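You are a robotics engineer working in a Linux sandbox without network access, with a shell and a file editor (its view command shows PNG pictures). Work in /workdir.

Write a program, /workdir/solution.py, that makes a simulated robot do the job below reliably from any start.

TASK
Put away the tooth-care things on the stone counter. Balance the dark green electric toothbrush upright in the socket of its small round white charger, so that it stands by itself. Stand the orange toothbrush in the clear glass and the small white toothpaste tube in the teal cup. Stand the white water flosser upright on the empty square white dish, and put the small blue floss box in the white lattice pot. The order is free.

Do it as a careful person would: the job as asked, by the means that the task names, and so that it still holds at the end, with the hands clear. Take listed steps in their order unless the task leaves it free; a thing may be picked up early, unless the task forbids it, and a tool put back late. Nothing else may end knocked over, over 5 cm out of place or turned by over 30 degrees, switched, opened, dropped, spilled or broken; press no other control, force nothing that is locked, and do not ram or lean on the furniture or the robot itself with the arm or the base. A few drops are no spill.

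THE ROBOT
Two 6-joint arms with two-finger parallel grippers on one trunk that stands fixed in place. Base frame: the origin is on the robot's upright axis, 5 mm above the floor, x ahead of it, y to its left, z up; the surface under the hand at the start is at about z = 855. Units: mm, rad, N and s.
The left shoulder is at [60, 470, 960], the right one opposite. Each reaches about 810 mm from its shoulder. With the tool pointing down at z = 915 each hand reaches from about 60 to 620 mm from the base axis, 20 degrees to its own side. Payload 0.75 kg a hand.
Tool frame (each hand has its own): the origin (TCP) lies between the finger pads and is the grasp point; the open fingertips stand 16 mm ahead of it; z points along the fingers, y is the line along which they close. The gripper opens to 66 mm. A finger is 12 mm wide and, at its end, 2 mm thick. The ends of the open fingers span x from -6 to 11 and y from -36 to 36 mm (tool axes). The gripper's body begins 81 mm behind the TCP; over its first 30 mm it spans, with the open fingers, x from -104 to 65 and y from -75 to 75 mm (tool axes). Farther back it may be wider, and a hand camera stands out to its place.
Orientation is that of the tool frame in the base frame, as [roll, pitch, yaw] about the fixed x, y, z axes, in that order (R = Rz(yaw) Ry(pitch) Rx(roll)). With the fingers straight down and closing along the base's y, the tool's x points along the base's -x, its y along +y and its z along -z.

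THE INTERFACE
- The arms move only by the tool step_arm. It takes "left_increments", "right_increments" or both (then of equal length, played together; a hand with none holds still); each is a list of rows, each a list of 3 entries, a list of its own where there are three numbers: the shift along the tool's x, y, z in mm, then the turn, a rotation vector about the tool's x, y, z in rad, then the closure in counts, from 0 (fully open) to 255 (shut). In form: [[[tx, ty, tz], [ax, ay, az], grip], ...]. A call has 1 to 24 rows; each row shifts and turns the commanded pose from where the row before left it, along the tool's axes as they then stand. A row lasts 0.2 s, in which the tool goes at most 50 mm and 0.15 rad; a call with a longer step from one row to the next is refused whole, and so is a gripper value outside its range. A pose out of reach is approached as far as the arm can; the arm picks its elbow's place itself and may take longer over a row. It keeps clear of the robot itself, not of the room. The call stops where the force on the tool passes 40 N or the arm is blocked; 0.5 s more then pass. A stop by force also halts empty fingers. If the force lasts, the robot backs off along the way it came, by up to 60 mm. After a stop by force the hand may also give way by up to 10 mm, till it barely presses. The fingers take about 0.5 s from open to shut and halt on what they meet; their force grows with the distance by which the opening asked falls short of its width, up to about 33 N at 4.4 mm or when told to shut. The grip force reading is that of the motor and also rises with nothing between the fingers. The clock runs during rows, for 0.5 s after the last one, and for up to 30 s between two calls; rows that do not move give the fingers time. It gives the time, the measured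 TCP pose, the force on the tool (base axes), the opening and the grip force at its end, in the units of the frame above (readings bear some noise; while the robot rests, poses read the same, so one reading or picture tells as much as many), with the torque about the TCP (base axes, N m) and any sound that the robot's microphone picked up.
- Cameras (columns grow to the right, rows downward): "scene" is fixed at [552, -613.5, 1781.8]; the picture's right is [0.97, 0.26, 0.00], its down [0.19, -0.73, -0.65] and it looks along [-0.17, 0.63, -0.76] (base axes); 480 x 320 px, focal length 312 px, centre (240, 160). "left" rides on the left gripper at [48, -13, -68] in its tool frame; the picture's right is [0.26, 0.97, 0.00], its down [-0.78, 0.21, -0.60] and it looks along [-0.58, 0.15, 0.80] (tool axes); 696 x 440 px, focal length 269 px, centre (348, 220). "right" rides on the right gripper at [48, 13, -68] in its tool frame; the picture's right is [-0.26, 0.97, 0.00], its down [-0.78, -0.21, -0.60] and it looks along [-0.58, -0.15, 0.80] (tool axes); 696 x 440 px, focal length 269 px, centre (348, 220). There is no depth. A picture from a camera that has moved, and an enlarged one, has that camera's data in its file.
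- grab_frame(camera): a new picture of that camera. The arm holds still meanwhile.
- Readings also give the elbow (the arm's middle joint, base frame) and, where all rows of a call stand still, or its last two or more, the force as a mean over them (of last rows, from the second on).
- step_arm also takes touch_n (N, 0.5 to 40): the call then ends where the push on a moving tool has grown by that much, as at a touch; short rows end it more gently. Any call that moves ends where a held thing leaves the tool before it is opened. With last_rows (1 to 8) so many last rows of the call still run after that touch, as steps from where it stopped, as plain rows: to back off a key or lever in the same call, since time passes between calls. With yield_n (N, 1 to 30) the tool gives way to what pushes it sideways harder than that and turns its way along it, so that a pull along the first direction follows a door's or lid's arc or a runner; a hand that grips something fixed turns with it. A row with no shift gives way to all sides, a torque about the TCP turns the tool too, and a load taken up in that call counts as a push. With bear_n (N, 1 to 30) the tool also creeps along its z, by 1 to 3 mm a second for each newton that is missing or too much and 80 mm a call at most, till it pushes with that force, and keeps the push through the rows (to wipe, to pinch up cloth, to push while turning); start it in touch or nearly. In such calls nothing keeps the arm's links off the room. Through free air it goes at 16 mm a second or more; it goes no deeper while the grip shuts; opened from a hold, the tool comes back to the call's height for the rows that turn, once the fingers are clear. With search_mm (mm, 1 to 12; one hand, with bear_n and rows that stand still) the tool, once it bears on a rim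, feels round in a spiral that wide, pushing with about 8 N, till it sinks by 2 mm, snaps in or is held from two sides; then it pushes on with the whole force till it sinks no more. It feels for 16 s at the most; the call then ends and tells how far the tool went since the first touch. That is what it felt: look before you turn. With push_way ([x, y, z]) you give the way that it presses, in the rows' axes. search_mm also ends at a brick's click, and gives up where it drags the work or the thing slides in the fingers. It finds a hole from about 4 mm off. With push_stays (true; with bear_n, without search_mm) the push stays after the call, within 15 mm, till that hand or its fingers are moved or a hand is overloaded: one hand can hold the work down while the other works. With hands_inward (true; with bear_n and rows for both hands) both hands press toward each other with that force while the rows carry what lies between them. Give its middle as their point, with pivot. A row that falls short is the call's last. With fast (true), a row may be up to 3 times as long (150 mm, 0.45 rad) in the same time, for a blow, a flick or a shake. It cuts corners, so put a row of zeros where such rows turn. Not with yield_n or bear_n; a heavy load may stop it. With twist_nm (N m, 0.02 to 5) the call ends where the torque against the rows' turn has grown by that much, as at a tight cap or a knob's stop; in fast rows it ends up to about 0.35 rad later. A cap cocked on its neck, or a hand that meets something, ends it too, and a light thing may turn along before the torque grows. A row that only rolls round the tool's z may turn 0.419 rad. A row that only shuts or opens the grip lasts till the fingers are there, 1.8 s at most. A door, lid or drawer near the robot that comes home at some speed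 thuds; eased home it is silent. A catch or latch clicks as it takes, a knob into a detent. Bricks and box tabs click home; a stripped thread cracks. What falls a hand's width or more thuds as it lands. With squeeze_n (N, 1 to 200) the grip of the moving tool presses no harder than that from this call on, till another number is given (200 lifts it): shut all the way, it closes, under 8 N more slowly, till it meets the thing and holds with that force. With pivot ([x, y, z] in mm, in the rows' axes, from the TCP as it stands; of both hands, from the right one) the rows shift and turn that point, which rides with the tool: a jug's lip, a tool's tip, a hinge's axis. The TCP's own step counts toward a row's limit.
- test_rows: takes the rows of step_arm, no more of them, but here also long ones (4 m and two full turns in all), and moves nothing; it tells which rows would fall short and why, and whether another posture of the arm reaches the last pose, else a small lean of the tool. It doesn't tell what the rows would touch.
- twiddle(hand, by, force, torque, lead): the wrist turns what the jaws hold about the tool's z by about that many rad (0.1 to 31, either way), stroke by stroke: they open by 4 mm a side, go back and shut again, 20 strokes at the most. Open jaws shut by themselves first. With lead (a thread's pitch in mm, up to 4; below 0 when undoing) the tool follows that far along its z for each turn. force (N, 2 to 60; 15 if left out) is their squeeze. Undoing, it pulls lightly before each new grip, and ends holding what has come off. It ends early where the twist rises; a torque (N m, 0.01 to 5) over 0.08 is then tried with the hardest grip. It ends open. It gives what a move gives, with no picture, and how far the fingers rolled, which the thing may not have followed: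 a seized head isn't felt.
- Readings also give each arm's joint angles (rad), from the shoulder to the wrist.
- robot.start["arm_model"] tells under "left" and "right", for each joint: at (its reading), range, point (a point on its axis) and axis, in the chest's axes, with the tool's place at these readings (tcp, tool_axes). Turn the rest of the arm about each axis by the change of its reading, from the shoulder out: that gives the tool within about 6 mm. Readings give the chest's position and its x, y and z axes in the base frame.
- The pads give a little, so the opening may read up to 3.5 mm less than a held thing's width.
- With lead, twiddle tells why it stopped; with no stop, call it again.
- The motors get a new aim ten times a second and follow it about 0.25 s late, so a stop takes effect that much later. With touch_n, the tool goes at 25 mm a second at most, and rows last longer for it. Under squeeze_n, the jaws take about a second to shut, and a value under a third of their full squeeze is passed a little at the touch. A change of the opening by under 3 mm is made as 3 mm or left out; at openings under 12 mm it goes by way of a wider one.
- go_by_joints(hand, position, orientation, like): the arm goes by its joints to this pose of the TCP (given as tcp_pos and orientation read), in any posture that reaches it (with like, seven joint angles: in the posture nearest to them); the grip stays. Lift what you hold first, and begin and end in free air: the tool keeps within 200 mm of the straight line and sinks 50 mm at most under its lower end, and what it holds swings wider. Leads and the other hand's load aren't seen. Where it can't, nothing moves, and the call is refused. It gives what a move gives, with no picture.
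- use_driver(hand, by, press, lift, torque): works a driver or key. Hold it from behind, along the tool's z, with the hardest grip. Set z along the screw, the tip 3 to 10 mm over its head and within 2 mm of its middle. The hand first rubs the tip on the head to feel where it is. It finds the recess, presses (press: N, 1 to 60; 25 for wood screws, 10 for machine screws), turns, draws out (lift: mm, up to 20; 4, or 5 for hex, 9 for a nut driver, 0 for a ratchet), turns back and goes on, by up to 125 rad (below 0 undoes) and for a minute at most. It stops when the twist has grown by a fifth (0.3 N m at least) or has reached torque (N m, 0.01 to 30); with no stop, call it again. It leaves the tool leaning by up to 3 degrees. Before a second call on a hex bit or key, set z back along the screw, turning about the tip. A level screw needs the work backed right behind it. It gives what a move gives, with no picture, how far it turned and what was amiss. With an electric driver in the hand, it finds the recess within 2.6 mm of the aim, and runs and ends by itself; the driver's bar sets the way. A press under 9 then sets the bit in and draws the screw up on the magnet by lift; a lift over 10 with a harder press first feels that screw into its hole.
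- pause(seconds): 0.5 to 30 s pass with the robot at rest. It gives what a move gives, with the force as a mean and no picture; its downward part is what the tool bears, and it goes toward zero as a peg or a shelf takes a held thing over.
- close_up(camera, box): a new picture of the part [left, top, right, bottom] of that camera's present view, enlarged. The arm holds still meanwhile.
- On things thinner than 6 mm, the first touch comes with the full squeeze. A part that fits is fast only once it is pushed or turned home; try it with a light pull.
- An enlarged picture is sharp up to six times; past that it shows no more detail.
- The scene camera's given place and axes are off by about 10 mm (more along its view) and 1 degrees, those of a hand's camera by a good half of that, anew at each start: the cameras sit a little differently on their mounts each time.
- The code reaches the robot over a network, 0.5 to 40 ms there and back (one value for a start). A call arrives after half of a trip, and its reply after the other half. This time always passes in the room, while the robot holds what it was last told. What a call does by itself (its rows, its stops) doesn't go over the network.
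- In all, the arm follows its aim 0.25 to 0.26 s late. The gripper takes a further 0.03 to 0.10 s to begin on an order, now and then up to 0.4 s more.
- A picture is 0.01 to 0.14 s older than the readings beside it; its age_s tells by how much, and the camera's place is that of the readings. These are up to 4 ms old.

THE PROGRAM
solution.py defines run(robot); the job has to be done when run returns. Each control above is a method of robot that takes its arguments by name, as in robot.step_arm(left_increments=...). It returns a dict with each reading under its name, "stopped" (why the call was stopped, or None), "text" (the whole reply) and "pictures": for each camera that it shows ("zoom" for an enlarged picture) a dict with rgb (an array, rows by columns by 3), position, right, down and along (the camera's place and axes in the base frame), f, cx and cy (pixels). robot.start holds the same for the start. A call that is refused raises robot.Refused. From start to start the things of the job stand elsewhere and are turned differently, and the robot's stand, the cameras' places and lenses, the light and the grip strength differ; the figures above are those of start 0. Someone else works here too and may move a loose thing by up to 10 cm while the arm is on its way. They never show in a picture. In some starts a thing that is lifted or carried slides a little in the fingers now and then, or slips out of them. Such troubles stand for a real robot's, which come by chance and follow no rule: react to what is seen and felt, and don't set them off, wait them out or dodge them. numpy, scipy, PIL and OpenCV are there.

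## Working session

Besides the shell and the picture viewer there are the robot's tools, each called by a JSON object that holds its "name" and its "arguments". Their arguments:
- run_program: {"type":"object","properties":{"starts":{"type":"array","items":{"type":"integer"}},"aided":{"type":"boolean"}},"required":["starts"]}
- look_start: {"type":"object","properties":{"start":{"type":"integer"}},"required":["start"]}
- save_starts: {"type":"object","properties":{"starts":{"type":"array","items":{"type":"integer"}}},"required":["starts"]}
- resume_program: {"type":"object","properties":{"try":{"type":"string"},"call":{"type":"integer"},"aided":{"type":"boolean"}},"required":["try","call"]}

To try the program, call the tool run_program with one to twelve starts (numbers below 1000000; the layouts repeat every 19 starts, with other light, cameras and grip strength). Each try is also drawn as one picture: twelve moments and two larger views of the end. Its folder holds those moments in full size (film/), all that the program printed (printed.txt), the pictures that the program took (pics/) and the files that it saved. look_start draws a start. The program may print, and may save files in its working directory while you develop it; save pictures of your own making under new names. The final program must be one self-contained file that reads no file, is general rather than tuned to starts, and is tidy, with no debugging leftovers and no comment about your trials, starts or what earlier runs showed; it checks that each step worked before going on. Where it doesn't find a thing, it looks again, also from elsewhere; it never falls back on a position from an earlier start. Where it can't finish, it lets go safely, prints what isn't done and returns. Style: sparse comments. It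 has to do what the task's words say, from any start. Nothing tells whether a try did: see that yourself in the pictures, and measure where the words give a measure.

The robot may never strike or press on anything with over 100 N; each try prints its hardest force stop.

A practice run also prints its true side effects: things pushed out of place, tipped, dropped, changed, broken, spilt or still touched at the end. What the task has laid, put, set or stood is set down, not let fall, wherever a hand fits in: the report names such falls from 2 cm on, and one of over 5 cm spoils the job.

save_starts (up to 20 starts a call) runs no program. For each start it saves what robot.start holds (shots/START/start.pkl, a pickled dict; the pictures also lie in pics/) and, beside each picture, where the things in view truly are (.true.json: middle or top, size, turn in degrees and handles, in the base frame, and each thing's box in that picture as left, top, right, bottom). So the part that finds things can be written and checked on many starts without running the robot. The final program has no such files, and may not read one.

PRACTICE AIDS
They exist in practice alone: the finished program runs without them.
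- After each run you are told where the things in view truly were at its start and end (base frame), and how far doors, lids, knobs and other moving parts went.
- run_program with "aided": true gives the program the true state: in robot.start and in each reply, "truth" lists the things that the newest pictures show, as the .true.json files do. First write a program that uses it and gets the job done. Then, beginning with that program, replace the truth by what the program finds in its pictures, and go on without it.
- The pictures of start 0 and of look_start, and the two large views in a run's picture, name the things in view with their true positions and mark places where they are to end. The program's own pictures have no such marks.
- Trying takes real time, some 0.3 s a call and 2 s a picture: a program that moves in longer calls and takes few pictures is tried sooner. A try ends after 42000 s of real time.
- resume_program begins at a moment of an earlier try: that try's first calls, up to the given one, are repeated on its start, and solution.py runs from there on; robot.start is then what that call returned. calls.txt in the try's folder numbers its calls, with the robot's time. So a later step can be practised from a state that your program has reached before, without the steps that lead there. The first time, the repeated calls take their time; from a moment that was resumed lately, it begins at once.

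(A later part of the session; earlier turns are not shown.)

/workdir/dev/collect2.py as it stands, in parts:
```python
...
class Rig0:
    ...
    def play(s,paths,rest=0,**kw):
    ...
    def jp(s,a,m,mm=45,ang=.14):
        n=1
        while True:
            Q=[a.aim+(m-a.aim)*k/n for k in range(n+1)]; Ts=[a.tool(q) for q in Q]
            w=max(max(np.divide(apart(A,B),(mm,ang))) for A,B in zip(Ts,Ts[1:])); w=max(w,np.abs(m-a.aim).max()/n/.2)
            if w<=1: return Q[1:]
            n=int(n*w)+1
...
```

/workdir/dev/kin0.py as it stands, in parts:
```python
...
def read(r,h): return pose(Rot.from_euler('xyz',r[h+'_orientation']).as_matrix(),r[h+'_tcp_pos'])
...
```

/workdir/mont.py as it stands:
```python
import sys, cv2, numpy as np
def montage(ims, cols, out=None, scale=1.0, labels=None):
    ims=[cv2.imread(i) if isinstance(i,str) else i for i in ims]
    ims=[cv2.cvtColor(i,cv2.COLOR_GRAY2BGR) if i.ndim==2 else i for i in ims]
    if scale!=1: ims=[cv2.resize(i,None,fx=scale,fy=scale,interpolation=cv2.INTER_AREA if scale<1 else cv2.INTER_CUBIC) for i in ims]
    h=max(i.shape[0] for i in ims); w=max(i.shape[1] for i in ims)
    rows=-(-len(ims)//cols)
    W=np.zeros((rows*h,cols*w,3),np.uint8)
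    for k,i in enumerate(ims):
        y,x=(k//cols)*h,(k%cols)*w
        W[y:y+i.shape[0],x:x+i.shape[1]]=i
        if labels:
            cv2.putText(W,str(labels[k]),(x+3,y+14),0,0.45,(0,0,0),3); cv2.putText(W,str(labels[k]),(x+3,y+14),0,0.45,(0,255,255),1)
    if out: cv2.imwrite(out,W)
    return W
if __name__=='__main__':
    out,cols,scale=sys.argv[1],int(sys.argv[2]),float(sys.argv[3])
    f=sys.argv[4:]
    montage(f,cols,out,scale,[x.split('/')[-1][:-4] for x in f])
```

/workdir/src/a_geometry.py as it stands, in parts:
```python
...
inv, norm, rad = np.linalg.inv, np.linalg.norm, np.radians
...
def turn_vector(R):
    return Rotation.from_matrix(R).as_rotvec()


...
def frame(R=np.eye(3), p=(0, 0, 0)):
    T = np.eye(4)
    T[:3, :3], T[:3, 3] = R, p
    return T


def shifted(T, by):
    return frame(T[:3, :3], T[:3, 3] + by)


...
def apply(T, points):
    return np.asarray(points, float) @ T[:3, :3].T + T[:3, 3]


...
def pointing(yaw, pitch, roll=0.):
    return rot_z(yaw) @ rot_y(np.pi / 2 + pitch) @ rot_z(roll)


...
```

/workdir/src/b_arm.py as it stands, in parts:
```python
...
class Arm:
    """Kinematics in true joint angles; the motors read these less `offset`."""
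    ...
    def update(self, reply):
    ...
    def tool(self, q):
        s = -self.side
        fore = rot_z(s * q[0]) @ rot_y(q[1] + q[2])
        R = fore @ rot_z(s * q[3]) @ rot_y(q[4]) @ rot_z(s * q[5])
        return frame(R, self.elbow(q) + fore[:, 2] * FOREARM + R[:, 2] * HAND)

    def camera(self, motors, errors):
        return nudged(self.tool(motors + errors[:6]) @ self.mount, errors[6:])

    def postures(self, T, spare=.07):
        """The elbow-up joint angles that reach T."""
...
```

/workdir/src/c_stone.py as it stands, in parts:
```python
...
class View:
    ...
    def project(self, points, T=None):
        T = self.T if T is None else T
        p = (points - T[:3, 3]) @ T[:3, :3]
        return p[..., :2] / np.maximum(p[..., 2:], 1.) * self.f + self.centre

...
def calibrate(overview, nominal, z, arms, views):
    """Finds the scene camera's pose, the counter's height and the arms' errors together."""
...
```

```bash
cd /workdir; d=$(ls -d runs/* | tail -1); ls $d ; cut -c1-250 $d/printed.txt | head -32
```

```text
calls.txt
film
film.png
log.pkl
pics
printed.txt
solution.py
sweep 28.668870210647583 22.2
cal 43.3669638633728 870.0061593981776 16
[-0.62 -0.34  0.42  0.19 -0.07 -0.03  0.1   0.18  0.15] [ -1.32  -2.29 -21.73]
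[-1.03 -0.07 -0.52  5.09 -1.59 -3.69 -0.14  0.08 -0.06] [-1.3   0.3  -1.48]
goal [0, 0, 0]
   [ 1.68 -0.97 -8.7 ] e [  0.08 -15.73   0.23  -4.79   2.68   8.5 ] lead [ -0.68 -37.68   7.83   5.79  -9.91  -1.99] [15.5 -6.9  0.3]
   [-0.13  0.75  1.97] e [ 0.4   4.   -1.81  4.25  2.92 -3.29] lead [ -0.28 -33.69   6.02  10.04  -6.99  -5.28] [17.8 -4.7  1.4]
   [-0.29  1.32  1.01] e [ 0.8   4.42 -5.47  6.85  5.79 -6.51] lead [  0.52 -29.26   0.56  16.88  -1.21 -11.79] [19.6 -5.4  3.8]
   [-0.79  0.1   0.65] e [ 0.63  3.44 -3.47 -4.9   1.26  6.78] lead [  1.15 -25.82  -2.91  11.98   0.05  -5.01] [ 5.7 -2.7 -2.3]
   [-1.29  0.14  0.38] e [ 0.6   3.79 -3.21 -5.64 -2.65  7.32] lead [  1.74 -22.03  -6.12   6.35  -2.6    2.31] [-7.8  3.9 -8.5]
   [-0.99  0.84  1.44] e [ 0.47  4.57 -1.52  2.4  -3.62 -8.65] lead [  2.22 -17.45  -7.64   8.75  -6.22  -6.34] [-7.8  3.4 -7.3]
goal [3, 0, 0]
   [-1.64 -0.09  8.22] e [-1.12 14.05  0.29  0.95 -1.01 -0.91] lead [ 1.09 -3.4  -7.35  9.7  -7.23 -7.25] [-15.2   3.4  -4.6]
   [-0.5  -0.47  3.12] e [-1.22  5.1  -0.33  1.17  1.8  -1.05] lead [-0.12  1.7  -7.69 10.87 -5.44 -8.3 ] [-17.8   4.9  -6. ]
   [ 0.27 -1.    2.81] e [-1.75  2.33  2.03  1.36  3.41 -1.49] lead [-1.88  4.03 -5.65 12.23 -2.02 -9.79] [-4.4  0.8  3. ]
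   [ 0.58 -0.88  0.81] e [-0.82 -0.61  1.09 -1.9   4.37  1.86] lead [-2.7   3.42 -4.56 10.32  2.34 -7.93] [-6.   1.2  0.9]
   [ 0.73  0.23 -0.54] e [ 2.37 -2.24  1.13 -9.37  1.64  9.56] lead [-0.33  1.18 -3.43  0.95  3.98  1.63] [-4.8  1.6  1.2]
   [-0.13  2.71 -2.35] e [  2.63  -2.23   1.2    9.8  -10.28  -6.63] lead [ 2.3  -1.05 -2.23 10.75 -6.29 -4.99] [-15.7   5.8  -4.9]
goal [3, 3, 0]
   [ 0.03 -2.58 -1.55] e [-4.25 -5.28  5.2   0.51 -5.14 -3.12] lead [ -1.95  -6.33   2.97  11.26 -11.43  -8.11] [-3.5  0.5  0.1]
   [ 1.09 -1.09 -0.81] e [-0.65 -5.27  5.33 -3.38 -0.71  6.86] lead [ -2.59 -11.6    8.29   7.88 -12.15  -1.25] [ 2.4 -2.   3.7]
   [ 1.48 -0.38 -1.26] e [ 0.23 -5.2   2.43 -0.98  4.57 -0.08] lead [ -2.37 -16.8   10.72   6.9   -7.58  -1.34] [10.8 -4.7  5.9]
   [ 0.66 -0.38 -3.43] e [ 0.1  -5.23 -2.64 -2.51  5.38  1.03] lead [ -2.27 -22.03   8.08   4.39  -2.2   -0.31] [12.2 -4.2  4.9]
   [ 0.09 -0.17 -4.4 ] e [ 0.18 -5.25 -3.61 -2.43  1.93  1.04] lead [ -2.09 -27.28   4.47   1.96  -0.26   0.73] [ 7.4 -3.1 -1.4]
   [-1.17  0.41 -5.92] e [ 0.27 -4.97 -4.08 -0.59 -7.73 -0.24] lead [ -1.81 -32.26   0.39   1.37  -7.99   0.5 ] [ 2.8 -0.4 -4.6]
goal [0, 0, 0]
   [ 1.36  3.62 -0.91] e [ 6.82 -3.94  6.38 -1.15 -9.61  1.8 ] lead [  5.   -36.19   6.77   0.22 -17.6    2.29] [11.5 -2.2  0. ]
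   [ 1.06 -0.12  2.83] e [-0.3   0.61  4.71  3.48  2.3  -2.31] lead [  4.7  -35.58  11.48   3.7  -15.3   -0.02] [17.  -5.8  1.2]
   [ 0.24 -0.17  1.32] e [-0.69  3.1  -5.01  2.84 11.49 -2.05] lead [  4.01 -32.48   6.47   6.55  -3.81  -2.07] [19.  -6.4  3.7]
   [-0.52 -0.5   0.13] e [-2.27  2.88 -6.12  6.68  7.84 -5.32] lead [  1.74 -29.6    0.34  13.23   4.04  -7.4 ] [17.5 -4.   1.1]
   [-2.54 -0.23 -2.01] e [-2.05  2.96 -5.35  2.48 -8.76 -7.05] lead [ -0.32 -26.64  -5.01  15.7   -4.72 -14.45] [-6.1  1.2 -8. ]
   [-1.75 -0.76  1.02] e [ -0.23   3.13   2.12 -10.22 -11.69  13.95] lead [ -0.55 -23.51  -2.89   5.49 -16.41  -0.5 ] [-5.1  0.  -5.6]
```

```bash
cd /workdir && cat > dev/run3.py <<'EOF'
def run(robot):
    np.set_printoptions(linewidth=200,suppress=True,precision=1)
    rig=Rig0(robot); L,R=rig.arms
    def go(d):
        return rig.play({a:rig.jp(a,min(a.postures(T),key=lambda q:np.abs(q-a.aim).max())-a.offset) for a,T in d.items()},1)
    T=frame(pointing(-.3,rad(40)),[620,300,1060])
    go({L:shifted(T,[0,0,60])}); go({L:T}); q0=L.aim.copy()
    def show(tag):
        T0=L.tool(L.motors); J=[]
        for j in range(6):
            T1=L.tool(L.motors+np.eye(6)[j]*1e-4); J.append(np.r_[(T1[:3,3]-T0[:3,3])/1e3,turn_vector(T1[:3,:3]@T0[:3,:3].T)]/1e-4)
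        tau=np.array(J)@np.r_[L.force,rig.last['left_wrist_torque']]
        f=lambda a,p='%6.1f':''.join(p%x for x in a)
        print('%-5s'%tag,'aim',f(1e3*(L.aim-q0),'%4.0f'),' q',f(1e3*(L.motors-q0)),' dp',f(T0[:3,3]-L.tool(L.aim)[:3,3]),' tau',f(tau))
    show('start')
    for k in range(2): rig.play({L:[L.aim]},3); show('rest')
    for s,n in((2,6),(-2,12),(6,3),(-6,5)):
        for k in range(n): rig.play({L:[L.aim+s*1e-3]}); show('all')
        rig.play({L:[L.aim]},3); show('rest')
    go({L:shifted(T,[0,0,30])}); show('up')
    for z in(25,20,15,10,8,6,4,2,0,2,4,6,8,10,15,20):
        go({L:shifted(T,[0,0,z])}); show('z%d'%z)
    go({L:T}); show('down')
    for y in(1,2,3,4,3,2,1,0):
        go({L:shifted(T,[0,y,0])}); show('y%d'%y)
    for y in(1,2,3,4,3,2,1,0):
        go({L:shifted(T,[y,0,0])}); show('x%d'%y)
EOF
cat src/a_geometry.py src/b_arm.py src/c_stone.py dev/collect2.py dev/run3.py > solution.py
python3 -c "
import pickle,numpy as np,cv2
from mont import montage
L=pickle.load(open('runs/004_start12/log.pkl','rb'))
g=lambda a:(255*(a/255.)**.6).astype(np.uint8)
montage([g(s[4]['rgb'][...,::-1]) for s in L['shots'] if s[0]=='grip'],3,'v/b.png',0.8)
"
```

```text
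(no output)
```

{"name": "run_program", "arguments": {"starts": [12], "aided": true}}

```text
start 12: the program ran to its end; ended at 62 s after 68 calls; force stops 0; side effects: none; picture: runs/005_start12/film.png
truly, at the start (base frame, mm): electric toothbrush middle [571.0, -188.0, 978.0], turned 93.0 degrees; toothbrush charger top [686.0, -111.0, 879.0], turned -86.0 degrees; toothbrush middle [473.0, -192.0, 872.0], turned 93.0 degrees; tooth glass middle [547.0, -111.0, 918.0], turned 180.0 degrees; toothpaste tube middle [479.0, -43.0, 911.0], turned -81.0 degrees; rinsing cup middle [561.0, 27.0, 918.0], turned 86.0 degrees; water flosser middle [547.0, -532.0, 985.0], turned -118.0 degrees; tablet dish middle [575.0, -303.0, 871.0], turned 83.0 degrees; dental floss box middle [476.0, 237.0, 874.0], turned -104.0 degrees; lattice pot middle [577.0, 228.0, 908.0], turned 56.0 degrees; counter stop valve middle [450.0, 653.0, 967.0], turned to 90.0 degrees (shut 0.0, open 90.0); polishing cloth middle [496.0, 378.0, 873.0], its own corners [[625.0, 334.0, 871.0], [623.0, 338.0, 876.0], [385.0, 309.0, 876.0], [386.0, 304.0, 871.0]], 52% lying open; water flosser button middle [557.0, -538.0, 992.0], slid to -0.0 (shut 0.0, open 3.0); blue dental floss lid middle [475.0, 238.0, 884.0], turned to -0.0 degrees (shut 0.0, open 120.0)
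truly, at the end (base frame, mm): electric toothbrush middle [571.0, -188.0, 978.0], turned 93.0 degrees; toothbrush charger top [686.0, -111.0, 879.0], turned -86.0 degrees; toothbrush middle [473.0, -192.0, 872.0], turned 93.0 degrees; tooth glass middle [547.0, -111.0, 918.0], turned 180.0 degrees; toothpaste tube middle [479.0, -43.0, 911.0], turned -81.0 degrees; rinsing cup middle [561.0, 27.0, 918.0], turned 86.0 degrees; water flosser middle [547.0, -532.0, 985.0], turned -118.0 degrees; tablet dish middle [575.0, -303.0, 871.0], turned 83.0 degrees; dental floss box middle [476.0, 237.0, 874.0], turned -104.0 degrees; lattice pot middle [577.0, 228.0, 908.0], turned 56.0 degrees; blue dental floss lid middle [475.0, 238.0, 884.0], turned to -0.0 degrees (shut 0.0, open 120.0); polishing cloth middle [496.0, 378.0, 873.0], its own corners [[625.0, 334.0, 871.0], [623.0, 338.0, 876.0], [385.0, 309.0, 876.0], [386.0, 304.0, 871.0]], 52% lying open; water flosser button middle [557.0, -538.0, 992.0], slid to -0.0 (shut 0.0, open 3.0); counter stop valve middle [450.0, 653.0, 967.0], turned to 90.0 degrees (shut 0.0, open 90.0)
truly, parts that move: counter stop valve turns from 0 (shut) to 90 (open) degrees: 90 at the start, 90 to 90 on the way, 90 at the end; water flosser button slides from 0 (shut) to 3 (open) mm: -0 at the start, -0 to -0 on the way, -0 at the end; blue dental floss lid turns from 0 (shut) to 120 (open) degrees: -0 at the start, -0 to -0 on the way, -0 at the end
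55  -1  63   1  q   -0.4  11.1 -45.2 -12.2  65.8   8.5  dp    0.7   1.4 -16.2  tau   -0.4   3.1   4.4  -0.1   1.9  -0.0
down  aim    0   0   0   0   0   0  q   -0.2  11.5 -11.3 -11.3  14.7   7.0  dp    1.5   0.9  -3.9  tau   -0.2  -2.2  -3.9  -0.1  -1.7  -0.0
y1    aim   -2  -1   1   3  -0  -4  q   -0.1  11.2 -10.5 -10.0  12.4   7.2  dp    1.6  -0.3  -3.7  tau    0.6  -2.4  -3.9   0.1  -1.6  -0.0
y2    aim   -4  -2   3   7  -1  -8  q   -0.8  11.2  -8.0  -6.9  10.9   4.1  dp    1.4  -1.2  -4.7  tau    0.8  -1.9  -3.9   0.1  -1.7  -0.0
y3    aim   -7  -3   4  10  -1 -13  q   -5.7  11.1  -8.1   1.2  11.1  -5.2  dp    2.0  -0.3  -4.6  tau    0.5  -1.7  -2.8   0.0  -1.2  -0.0
y4    aim   -9  -4   6  13  -2 -17  q   -5.7  11.1  -8.1   1.2  11.1  -5.2  dp    2.0  -1.3  -4.6  tau    0.7  -1.6  -2.9   0.1  -1.2  -0.1
y3    aim   -7  -3   4  10  -1 -13  q   -5.7  11.1  -8.1   1.2  11.1  -5.2  dp    2.0  -0.3  -4.6  tau    0.3  -1.8  -3.2   0.1  -1.4   0.0
y2    aim   -4  -2   3   7  -1  -8  q   -5.8  11.2  -8.5  -2.4  12.0  -3.0  dp    2.0   1.2  -4.6  tau   -0.2  -1.3  -2.9   0.0  -1.3   0.1
y1    aim   -2  -1   1   3  -0  -4  q   -5.4  11.4  -8.6  -2.8  12.0  -2.3  dp    2.0   2.0  -4.6  tau   -1.0  -0.6  -0.8  -0.1  -0.2   0.1
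y0    aim    0   0   0   0   0   0  q   -1.2  11.5  -8.5  -9.6  11.8   4.9  dp    1.5   1.3  -4.7  tau   -0.0  -1.3  -1.6   0.0  -0.6   0.0
x1    aim   -1   3  -5   1   1  -1  q   -1.2  11.5  -8.5  -9.6  11.8   4.9  dp    0.5   1.3  -4.7  tau    0.0  -0.3   0.5  -0.0   0.5  -0.0
x2    aim   -1   7  -9   2   3  -2  q   -1.3  11.6 -11.0  -9.5  14.0   4.8  dp   -0.3   1.3  -4.0  tau    0.1   1.8   5.3   0.0   2.7   0.0
x3    aim   -2  10 -14   3   5  -4  q   -1.2  13.4 -17.8  -9.5  15.2   4.9  dp   -0.1   0.9  -2.2  tau   -0.0   1.8   5.7   0.0   3.0   0.0
x4    aim   -3  13 -19   4   6  -5  q   -1.4  16.1 -20.3  -9.5  14.9   4.7  dp   -0.4   0.8  -2.6  tau    0.5   1.2   5.4   0.0   2.9  -0.0
x3    aim   -2  10 -14   3   5  -4  q   -1.4  15.9 -19.9  -9.5  14.8   4.7  dp    0.5   0.8  -2.7  tau   -0.1   0.9   4.2  -0.1   2.2  -0.1
x2    aim   -1   7  -9   2   3  -2  q   -1.4  15.9 -19.9  -9.5  14.8   4.7  dp    1.5   0.8  -2.7  tau   -1.1  -1.0   0.1  -0.2   0.4  -0.0
x1    aim   -1   3  -5   1   1  -1  q   -1.4  16.0 -19.7  -9.5  14.6   4.7  dp    2.5   0.8  -2.8  tau   -0.5  -2.8  -4.1  -0.1  -1.7   0.0
x0    aim    0   0   0   0   0   0  q   -1.2  15.5 -14.5 -10.5  14.8   6.6  dp    2.6   1.1  -4.9  tau   -0.5  -1.5  -3.8  -0.1  -1.8  -0.0
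```

```bash
cd /workdir; d=$(ls -d runs/* | tail -1); cut -c1-250 $d/printed.txt | head -52
```

```text
start aim    0   0   0   0   0   0  q    1.0   1.7  -9.7 -14.5   9.8  11.3  dp    0.8   0.7   1.8  tau   -0.3  -3.5  -3.5   0.0  -1.2   0.1
rest  aim    0   0   0   0   0   0  q    1.1   1.9  -9.4 -14.7   9.4  11.5  dp    0.8   0.7   1.7  tau   -0.7  -3.5  -3.4  -0.1  -1.1   0.0
rest  aim    0   0   0   0   0   0  q    1.1   1.9  -9.4 -14.7   9.4  11.5  dp    0.8   0.7   1.7  tau   -0.4  -3.2  -3.4  -0.0  -1.2   0.1
all   aim    2   2   2   2   2   2  q    1.3   1.7  -5.9 -13.3   6.4  10.6  dp    1.3   1.7   3.0  tau    0.2  -2.2  -2.3  -0.1  -1.1  -0.1
all   aim    4   4   4   4   4   4  q    5.6   3.0   0.0  -8.2   5.9  12.6  dp    0.4   0.2   2.1  tau    0.4  -2.7  -1.9   0.0  -0.5  -0.0
all   aim    6   6   6   6   6   6  q    5.7   3.9   2.0   7.0   5.2   4.3  dp    0.6  -0.1   3.2  tau    0.4  -3.0  -3.3  -0.0  -1.4  -0.1
all   aim    8   8   8   8   8   8  q    5.7   5.8   3.5   7.0   6.7   4.3  dp    1.2   1.1   3.5  tau   -0.4  -3.0  -3.1   0.0  -1.4   0.0
all   aim   10  10  10  10  10  10  q    7.9   7.5   4.4   3.0   9.1   8.2  dp    1.5   1.6   4.1  tau   -1.2  -3.4  -3.2  -0.1  -1.4   0.1
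all   aim   12  12  12  12  12  12  q    9.8  10.2   4.4   2.7  18.5  11.7  dp    1.0   2.0   3.4  tau   -0.4  -2.4  -2.0  -0.1  -0.8  -0.1
rest  aim   12  12  12  12  12  12  q   10.2  11.2   3.7   2.0  19.8  13.0  dp    1.0   1.9   3.0  tau   -0.6  -2.4  -1.8  -0.2  -0.7  -0.1
all   aim   10  10  10  10  10  10  q   10.2  11.2   3.7   2.0  19.8  13.0  dp    0.2   0.7   0.6  tau   -0.6  -1.6  -0.5  -0.0   0.0   0.0
all   aim    8   8   8   8   8   8  q    9.9  11.6   4.7   4.0  12.0  11.9  dp    0.2  -0.8  -1.2  tau    0.2  -2.7  -3.7  -0.1  -1.4  -0.1
all   aim    6   6   6   6   6   6  q    8.3  11.0   5.1   4.9  16.1   6.8  dp   -1.1  -1.0  -4.0  tau    0.5   1.0   3.7   0.2   1.9   0.1
all   aim    4   4   4   4   4   4  q    5.2  11.5   5.0   2.4  16.6   3.3  dp   -1.3  -0.2  -6.7  tau    0.2   1.1   3.3  -0.0   2.0  -0.0
all   aim    2   2   2   2   2   2  q    3.3  11.8   2.8 -10.7   7.0  12.1  dp    0.3   0.5  -6.8  tau   -0.1   0.7   2.1   0.0   1.3   0.1
all   aim    0   0   0  -0   0   0  q    3.1  10.9  -1.1 -10.2  11.3   8.3  dp   -0.4  -0.6  -7.6  tau    1.4   1.0   2.8   0.2   1.6  -0.1
all   aim   -2  -2  -2  -2  -2  -2  q    2.1  11.0  -1.2 -10.1   6.2   7.4  dp   -0.4  -1.5  -9.2  tau    0.1   1.4   2.4   0.2   1.1   0.1
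all   aim   -4  -4  -4  -4  -4  -4  q   -1.7  11.7  -4.2  -8.5   1.0  -1.0  dp    0.7  -1.1  -9.9  tau    0.5  -0.3  -1.5  -0.0  -0.7  -0.1
all   aim   -6  -6  -6  -6  -6  -6  q   -5.4  11.6  -3.7  -3.0  -1.0  -7.8  dp    0.5  -0.9 -12.1  tau    0.8   2.3   3.0   0.1   1.2  -0.0
all   aim   -8  -8  -8  -8  -8  -8  q   -7.4  11.2  -4.6  -2.7  -0.8 -11.5  dp    0.2  -1.0 -13.9  tau    0.8   2.0   4.0   0.1   2.1   0.0
all   aim  -10 -10 -10 -10 -10 -10  q   -9.6  11.5  -8.1  -7.8  -1.5 -16.7  dp    0.7  -0.7 -14.8  tau    0.6   2.1   3.1   0.2   1.7   0.1
all   aim  -12 -12 -12 -12 -12 -12  q  -11.2  11.4 -11.4  -8.2  -1.8 -18.4  dp    0.8  -1.1 -15.6  tau    0.4   3.1   4.4   0.0   1.9  -0.1
rest  aim  -12 -12 -12 -12 -12 -12  q  -11.8  11.3 -12.2  -7.8  -2.5 -18.7  dp    1.1  -0.9 -15.1  tau    0.6   3.5   4.8   0.0   2.0  -0.0
all   aim   -6  -6  -6  -6  -6  -6  q  -10.3  11.2 -10.3  -7.0  -6.0 -17.6  dp    3.2   1.8  -8.2  tau   -0.6  -1.8  -4.3  -0.2  -2.0  -0.1
all   aim    0   0   0  -0   0  -0  q   -4.0  11.6 -10.3  -0.9   4.5  -7.7  dp    3.0   1.6  -2.9  tau   -0.1  -0.7  -0.8  -0.1  -0.5  -0.1
all   aim    6   6   6   6   6   6  q    3.6  11.3  -4.8  -0.4   7.4   3.5  dp    2.8   1.3   1.5  tau   -0.5  -2.7  -3.0  -0.2  -1.5  -0.1
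rest  aim    6   6   6   6   6   6  q    3.9  11.5  -4.8   1.2   8.8   2.6  dp    2.5   1.0   1.2  tau   -0.3  -2.5  -2.9  -0.1  -1.4  -0.1
all   aim    0   0   0  -0   0  -0  q    3.3  11.3  -4.3  -0.4   7.0   2.0  dp    0.4  -2.1  -5.8  tau    0.0   0.2   0.3   0.1   0.4   0.1
all   aim   -6  -6  -6  -6  -6  -6  q   -3.3  11.1 -10.2 -11.5   4.0  -1.9  dp    0.9  -1.3  -9.7  tau    0.5   1.1   2.0   0.0   1.2  -0.0
all   aim  -12 -12 -12 -12 -12 -12  q   -7.6  11.2 -11.0 -24.3   1.6   1.0  dp    0.2  -1.4 -16.2  tau    0.4   3.4   4.2   0.1   2.1   0.0
all   aim  -18 -18 -18 -18 -18 -18  q  -15.2  10.6 -23.1 -22.1   0.5 -13.1  dp    1.4  -1.7 -17.5  tau    0.3   3.0   2.6  -0.0   1.2  -0.1
all   aim  -24 -24 -24 -24 -24 -24  q  -21.6  11.2 -25.5 -25.9  -6.9 -22.0  dp    1.9  -1.8 -22.8  tau    0.2   3.6   1.9   0.2   0.6   0.1
rest  aim  -24 -24 -24 -24 -24 -24  q  -21.6  10.9 -25.2 -26.7  -9.0 -23.4  dp    2.1  -1.8 -22.5  tau    0.3   4.3   2.5   0.2   0.9   0.1
up    aim    0 -11 -85  -1  96   2  q   -2.3  10.8 -82.4  -9.8  97.7   3.0  dp    2.6   1.7 -14.1  tau    0.2   3.1   4.3  -0.1   1.8  -0.1
z25   aim    0 -10 -70  -1  79   1  q   -1.9  11.3 -81.2  -7.8  87.4   4.2  dp    3.7   0.8  -8.4  tau   -0.1  -1.7  -4.7  -0.1  -2.4  -0.0
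z20   aim    0  -8 -55  -1  63   1  q   -2.0  10.7 -64.9  -7.7  70.2   4.1  dp    3.3   1.0  -7.8  tau    0.2  -1.8  -4.1  -0.0  -2.0  -0.1
z15   aim    0  -7 -41  -1  47   1  q   -2.2  11.2 -48.8  -7.1  52.0   3.0  dp    3.2   1.1  -7.6  tau    0.2  -2.0  -4.3  -0.0  -2.2  -0.0
z10   aim    0  -5 -27  -1  32   1  q   -2.0  11.3 -39.8  -7.6  46.4   4.0  dp    2.4   1.3  -5.8  tau   -0.6  -1.6  -4.0   0.0  -2.0   0.1
z8    aim    0  -4 -21  -0  25   0  q   -1.9  11.4 -38.7  -8.3  41.5   4.1  dp    2.9   1.2  -3.6  tau   -0.1  -2.2  -4.0  -0.0  -1.8   0.0
z6    aim    0  -3 -16  -0  19   0  q   -1.4  11.1 -30.9 -10.4  35.7   6.5  dp    2.3   1.3  -4.1  tau   -0.6  -1.3  -3.2  -0.0  -1.5   0.1
z4    aim    0  -2 -11  -0  13   0  q   -1.3  11.5 -26.0  -9.5  28.3   4.8  dp    2.4   1.1  -3.4  tau   -0.2  -2.4  -4.0  -0.0  -1.7   0.0
z2    aim    0  -1  -5  -0   6   0  q   -1.3  11.7 -20.9  -9.5  21.9   4.8  dp    2.4   1.1  -2.8  tau   -0.2  -2.2  -3.6  -0.1  -1.5  -0.0
z0    aim    0   0   0   0   0   0  q   -1.4  11.2 -16.5  -9.0  16.4   3.8  dp    2.3   1.1  -1.7  tau   -0.5  -2.3  -3.7  -0.1  -1.6  -0.0
z2    aim    0  -1  -5  -0   6   0  q   -1.1  11.3 -16.6  -9.2  16.4   4.1  dp    2.3   1.0  -3.7  tau   -0.5  -1.4  -2.9  -0.0  -1.6   0.0
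z4    aim    0  -2 -11  -0  13   0  q   -0.7  11.3 -16.7 -10.3  17.6   6.0  dp    2.1   0.9  -5.8  tau   -0.7  -0.3  -1.0  -0.0  -0.8   0.1
z6    aim    0  -3 -16  -0  19   0  q   -0.2  11.4 -16.7 -12.2  26.4   8.7  dp    1.0   1.2  -9.2  tau   -0.4   2.0   3.0  -0.1   1.2  -0.0
z8    aim    0  -4 -21  -0  25   0  q   -0.3  11.3 -21.0 -11.8  34.2   7.8  dp    0.7   1.2 -10.4  tau    0.0   2.6   3.9  -0.0   1.8  -0.0
z10   aim    0  -5 -27  -1  32   1  q   -0.4  11.8 -24.8 -13.0  39.0   9.1  dp    0.9   1.4 -11.7  tau   -0.3   2.2   4.4  -0.0   2.0   0.0
z15   aim    0  -7 -41  -1  47   1  q   -0.5  10.6 -37.7 -13.0  53.1   9.0  dp    1.1   1.4 -12.3  tau   -0.1   3.3   5.2   0.0   2.4   0.0
z20   aim    0  -8 -55  -1  63   1  q   -0.4  11.1 -45.2 -12.2  65.8   8.5  dp    0.7   1.4 -16.2  tau   -0.4   3.1   4.4  -0.1   1.9  -0.0
down  aim    0   0   0   0   0   0  q   -0.2  11.5 -11.3 -11.3  14.7   7.0  dp    1.5   0.9  -3.9  tau   -0.2  -2.2  -3.9  -0.1  -1.7  -0.0
y1    aim   -2  -1   1   3  -0  -4  q   -0.1  11.2 -10.5 -10.0  12.4   7.2  dp    1.6  -0.3  -3.7  tau    0.6  -2.4  -3.9   0.1  -1.6  -0.0
```

View /workdir/v/b.png

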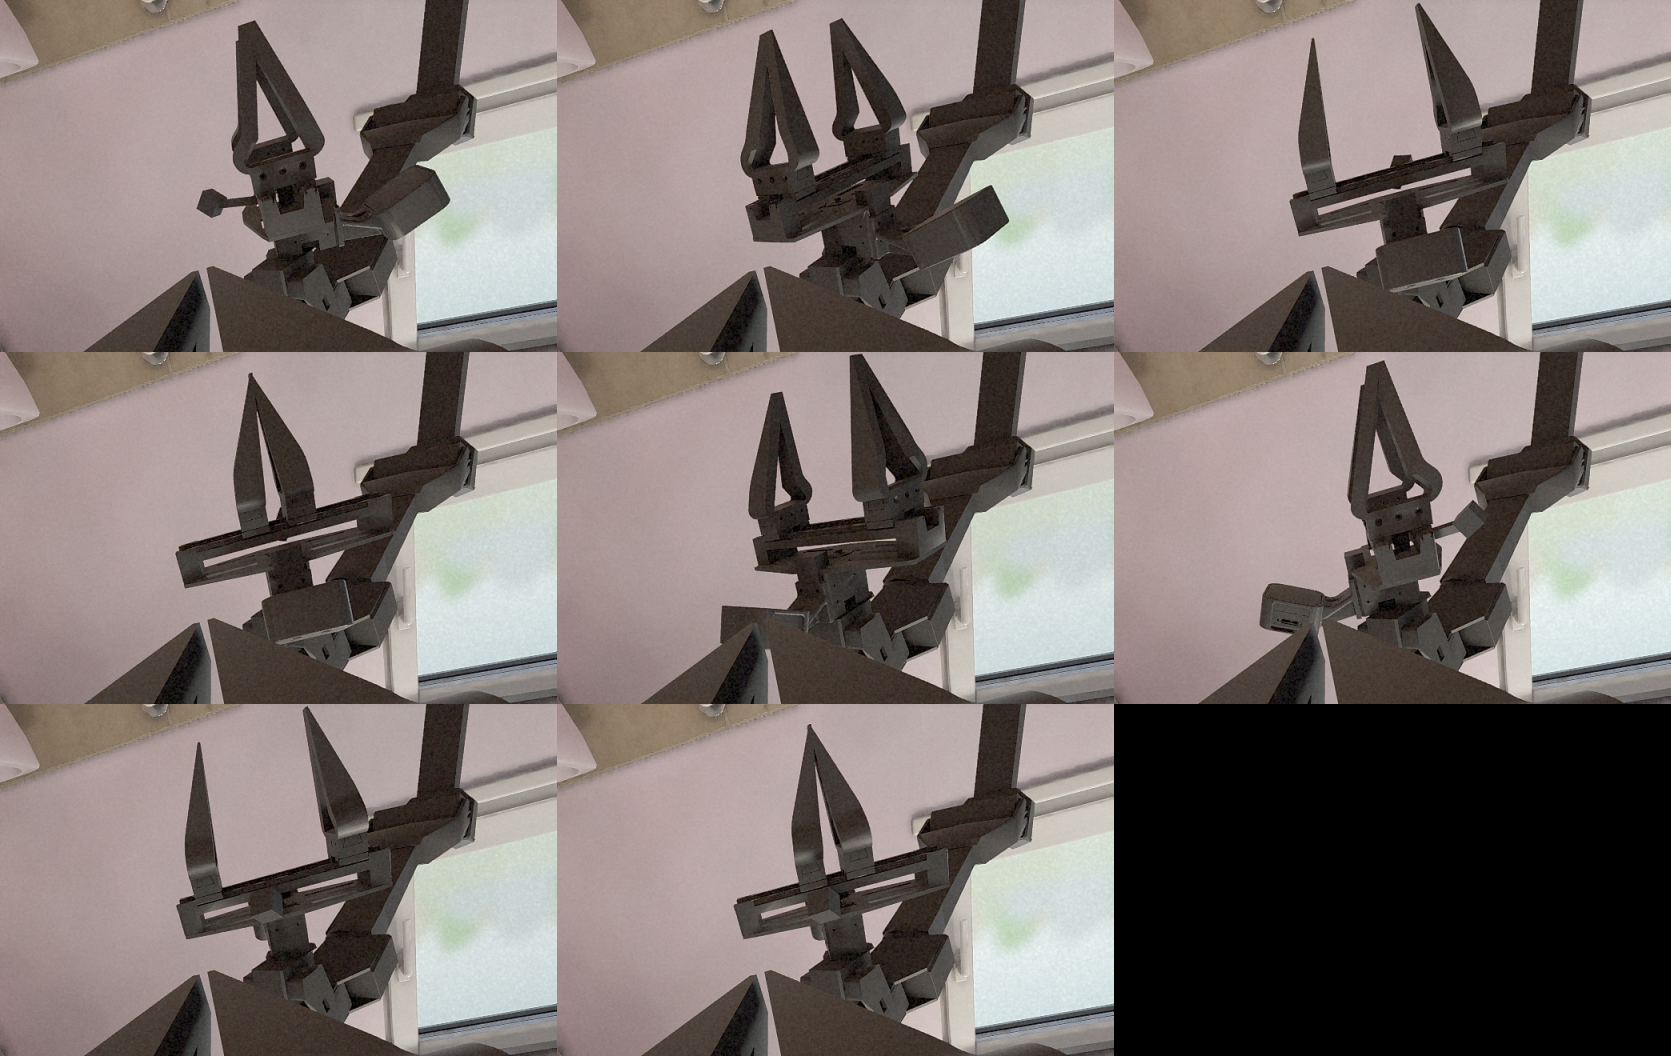

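```bash
cd /workdir && cat > dev/off.py <<'EOF'
import pickle,json,sys,time,os,glob
sys.path.insert(0,'/workdir')
from mont import montage
for f in sorted(glob.glob('/workdir/src/*.py')): exec(compile(open(f).read(),f,'exec'))
np.set_printoptions(linewidth=200,suppress=True,precision=2)
def cal(d,cache=True):
    L=pickle.load(open(d+'/log.pkl','rb'))
    if cache and os.path.exists(d+'/cal.pkl'): return (L,)+pickle.load(open(d+'/cal.pkl','rb'))
    A={n:Arm(n,L['start']) for n in('left','right')}; views=[]
    for n,r,p in L['sweep']:
        A[n].update(r); views.append(View(p,A[n]))
    ov=View(L['mosaic'])
    stone,placed=calibrate(ov,ov.T.copy(),855.,list(A.values()),views)
    for v in views+[ov]: v.__dict__.pop('stone',None)
    pickle.dump((A,ov,stone,placed),open(d+'/cal.pkl','wb'))
    return L,A,ov,stone,placed
EOF
cat > dev/t6.py <<'EOF'
exec(open('dev/off.py').read())
L,A,ov,stone,placed=cal('runs/004_start12')
for v in placed:
    E=v.arm.camera(v.motors,v.arm.errors); t=v.arm.tool(v.motors+v.arm.offset)[:3,3]
    print(v.arm.name,apply(v.T@inv(E),t)-t,np.degrees(turn_vector(v.T[:3,:3]@E[:3,:3].T)))
ims=[]
for tag,h,r,p,z in L['shots']:
    if tag!='grip': continue
    for a in A.values(): a.update(r)
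    v=View(z,A['right']); T=A['left'].pose; c=apply(inv(T),v.T[:3,3])
    ax=0 if abs(c[1])>abs(c[0]) else 1
    if min(abs(c[0]),abs(c[1]))>80: continue
    k=2.5
    a,b=np.meshgrid(np.arange(-125,85,1/k),np.arange(-190,30,1/k)); P=np.zeros(a.shape+(3,)); P[...,ax]=a; P[...,2]=b
    if ax==0: P[...,1]=np.sign(c[1])*36 if len(ims)==0 else 0
    u=v.project(apply(T,P)).astype(np.float32); im=cv2.remap(v.rgb,u[...,0],u[...,1],cv2.INTER_CUBIC)[...,::-1]
    im=(255*(im/255.)**.6).astype(np.uint8).copy()
    for x in range(-120,85,20):
        cv2.putText(im,str(x),(int((x+125)*k)-10,12),0,.35,(0,255,255))
    for y in range(-180,30,20): cv2.putText(im,str(y),(0,int((y+190)*k)+4),0,.35,(0,255,255))
    for x in range(-120,85,10):
        for y in range(-180,30,10): cv2.circle(im,(int((x+125)*k),int((y+190)*k)),1,(0,0,255) if x==0 or y==0 else (0,255,0),-1)
    ims.append(im); print(c)
montage(ims,3,'v/a.png')
EOF
python3 dev/t6.py
```

```text
left [-0.95 -0.71 -1.09] [ 0.17 -0.27 -0.07]
right [ 0.32 -3.56  0.69] [0.55 0.05 0.17]
left [-0.79 -0.3   0.86] [ 0.2  -0.14 -0.01]
right [ 0.41 -2.58  0.47] [0.3  0.12 0.09]
left [-2.29 -0.3  -0.66] [-0.08 -0.14  0.11]
right [ 1.16 -0.43 -1.75] [0.17 0.29 0.03]
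left [-0.31  0.27  0.28] [ 0.01 -0.05 -0.03]
right [ 0.93 -0.7  -0.17] [ 0.05  0.17 -0.05]
left [-0.16  0.04 -0.23] [ 0.04 -0.17 -0.06]
right [ 0.15 -0.59 -2.18] [ 0.16 -0.13 -0.  ]
left [ 0.16 -0.35  0.81] [ 0.08  0.04 -0.05]
right [ 0.82  0.24 -1.88] [ 0.03 -0.07  0.03]
left [0.52 0.16 0.78] [ 0.06 -0.   -0.03]
right [0.23 0.56 0.25] [-0.03  0.09 -0.01]
left [-0.36 -0.71 -0.99] [ 0.12 -0.13 -0.05]
right [-0.13 -0.79  1.73] [0.   0.16 0.08]
[ 24.29 333.42 -19.72]
[-331.7    27.58  -26.97]
[-331.73   27.54  -26.92]
[ -28.22 -332.36  -26.46]
[332.08 -27.18 -26.87]
[331.74 -28.29 -26.6 ]
```

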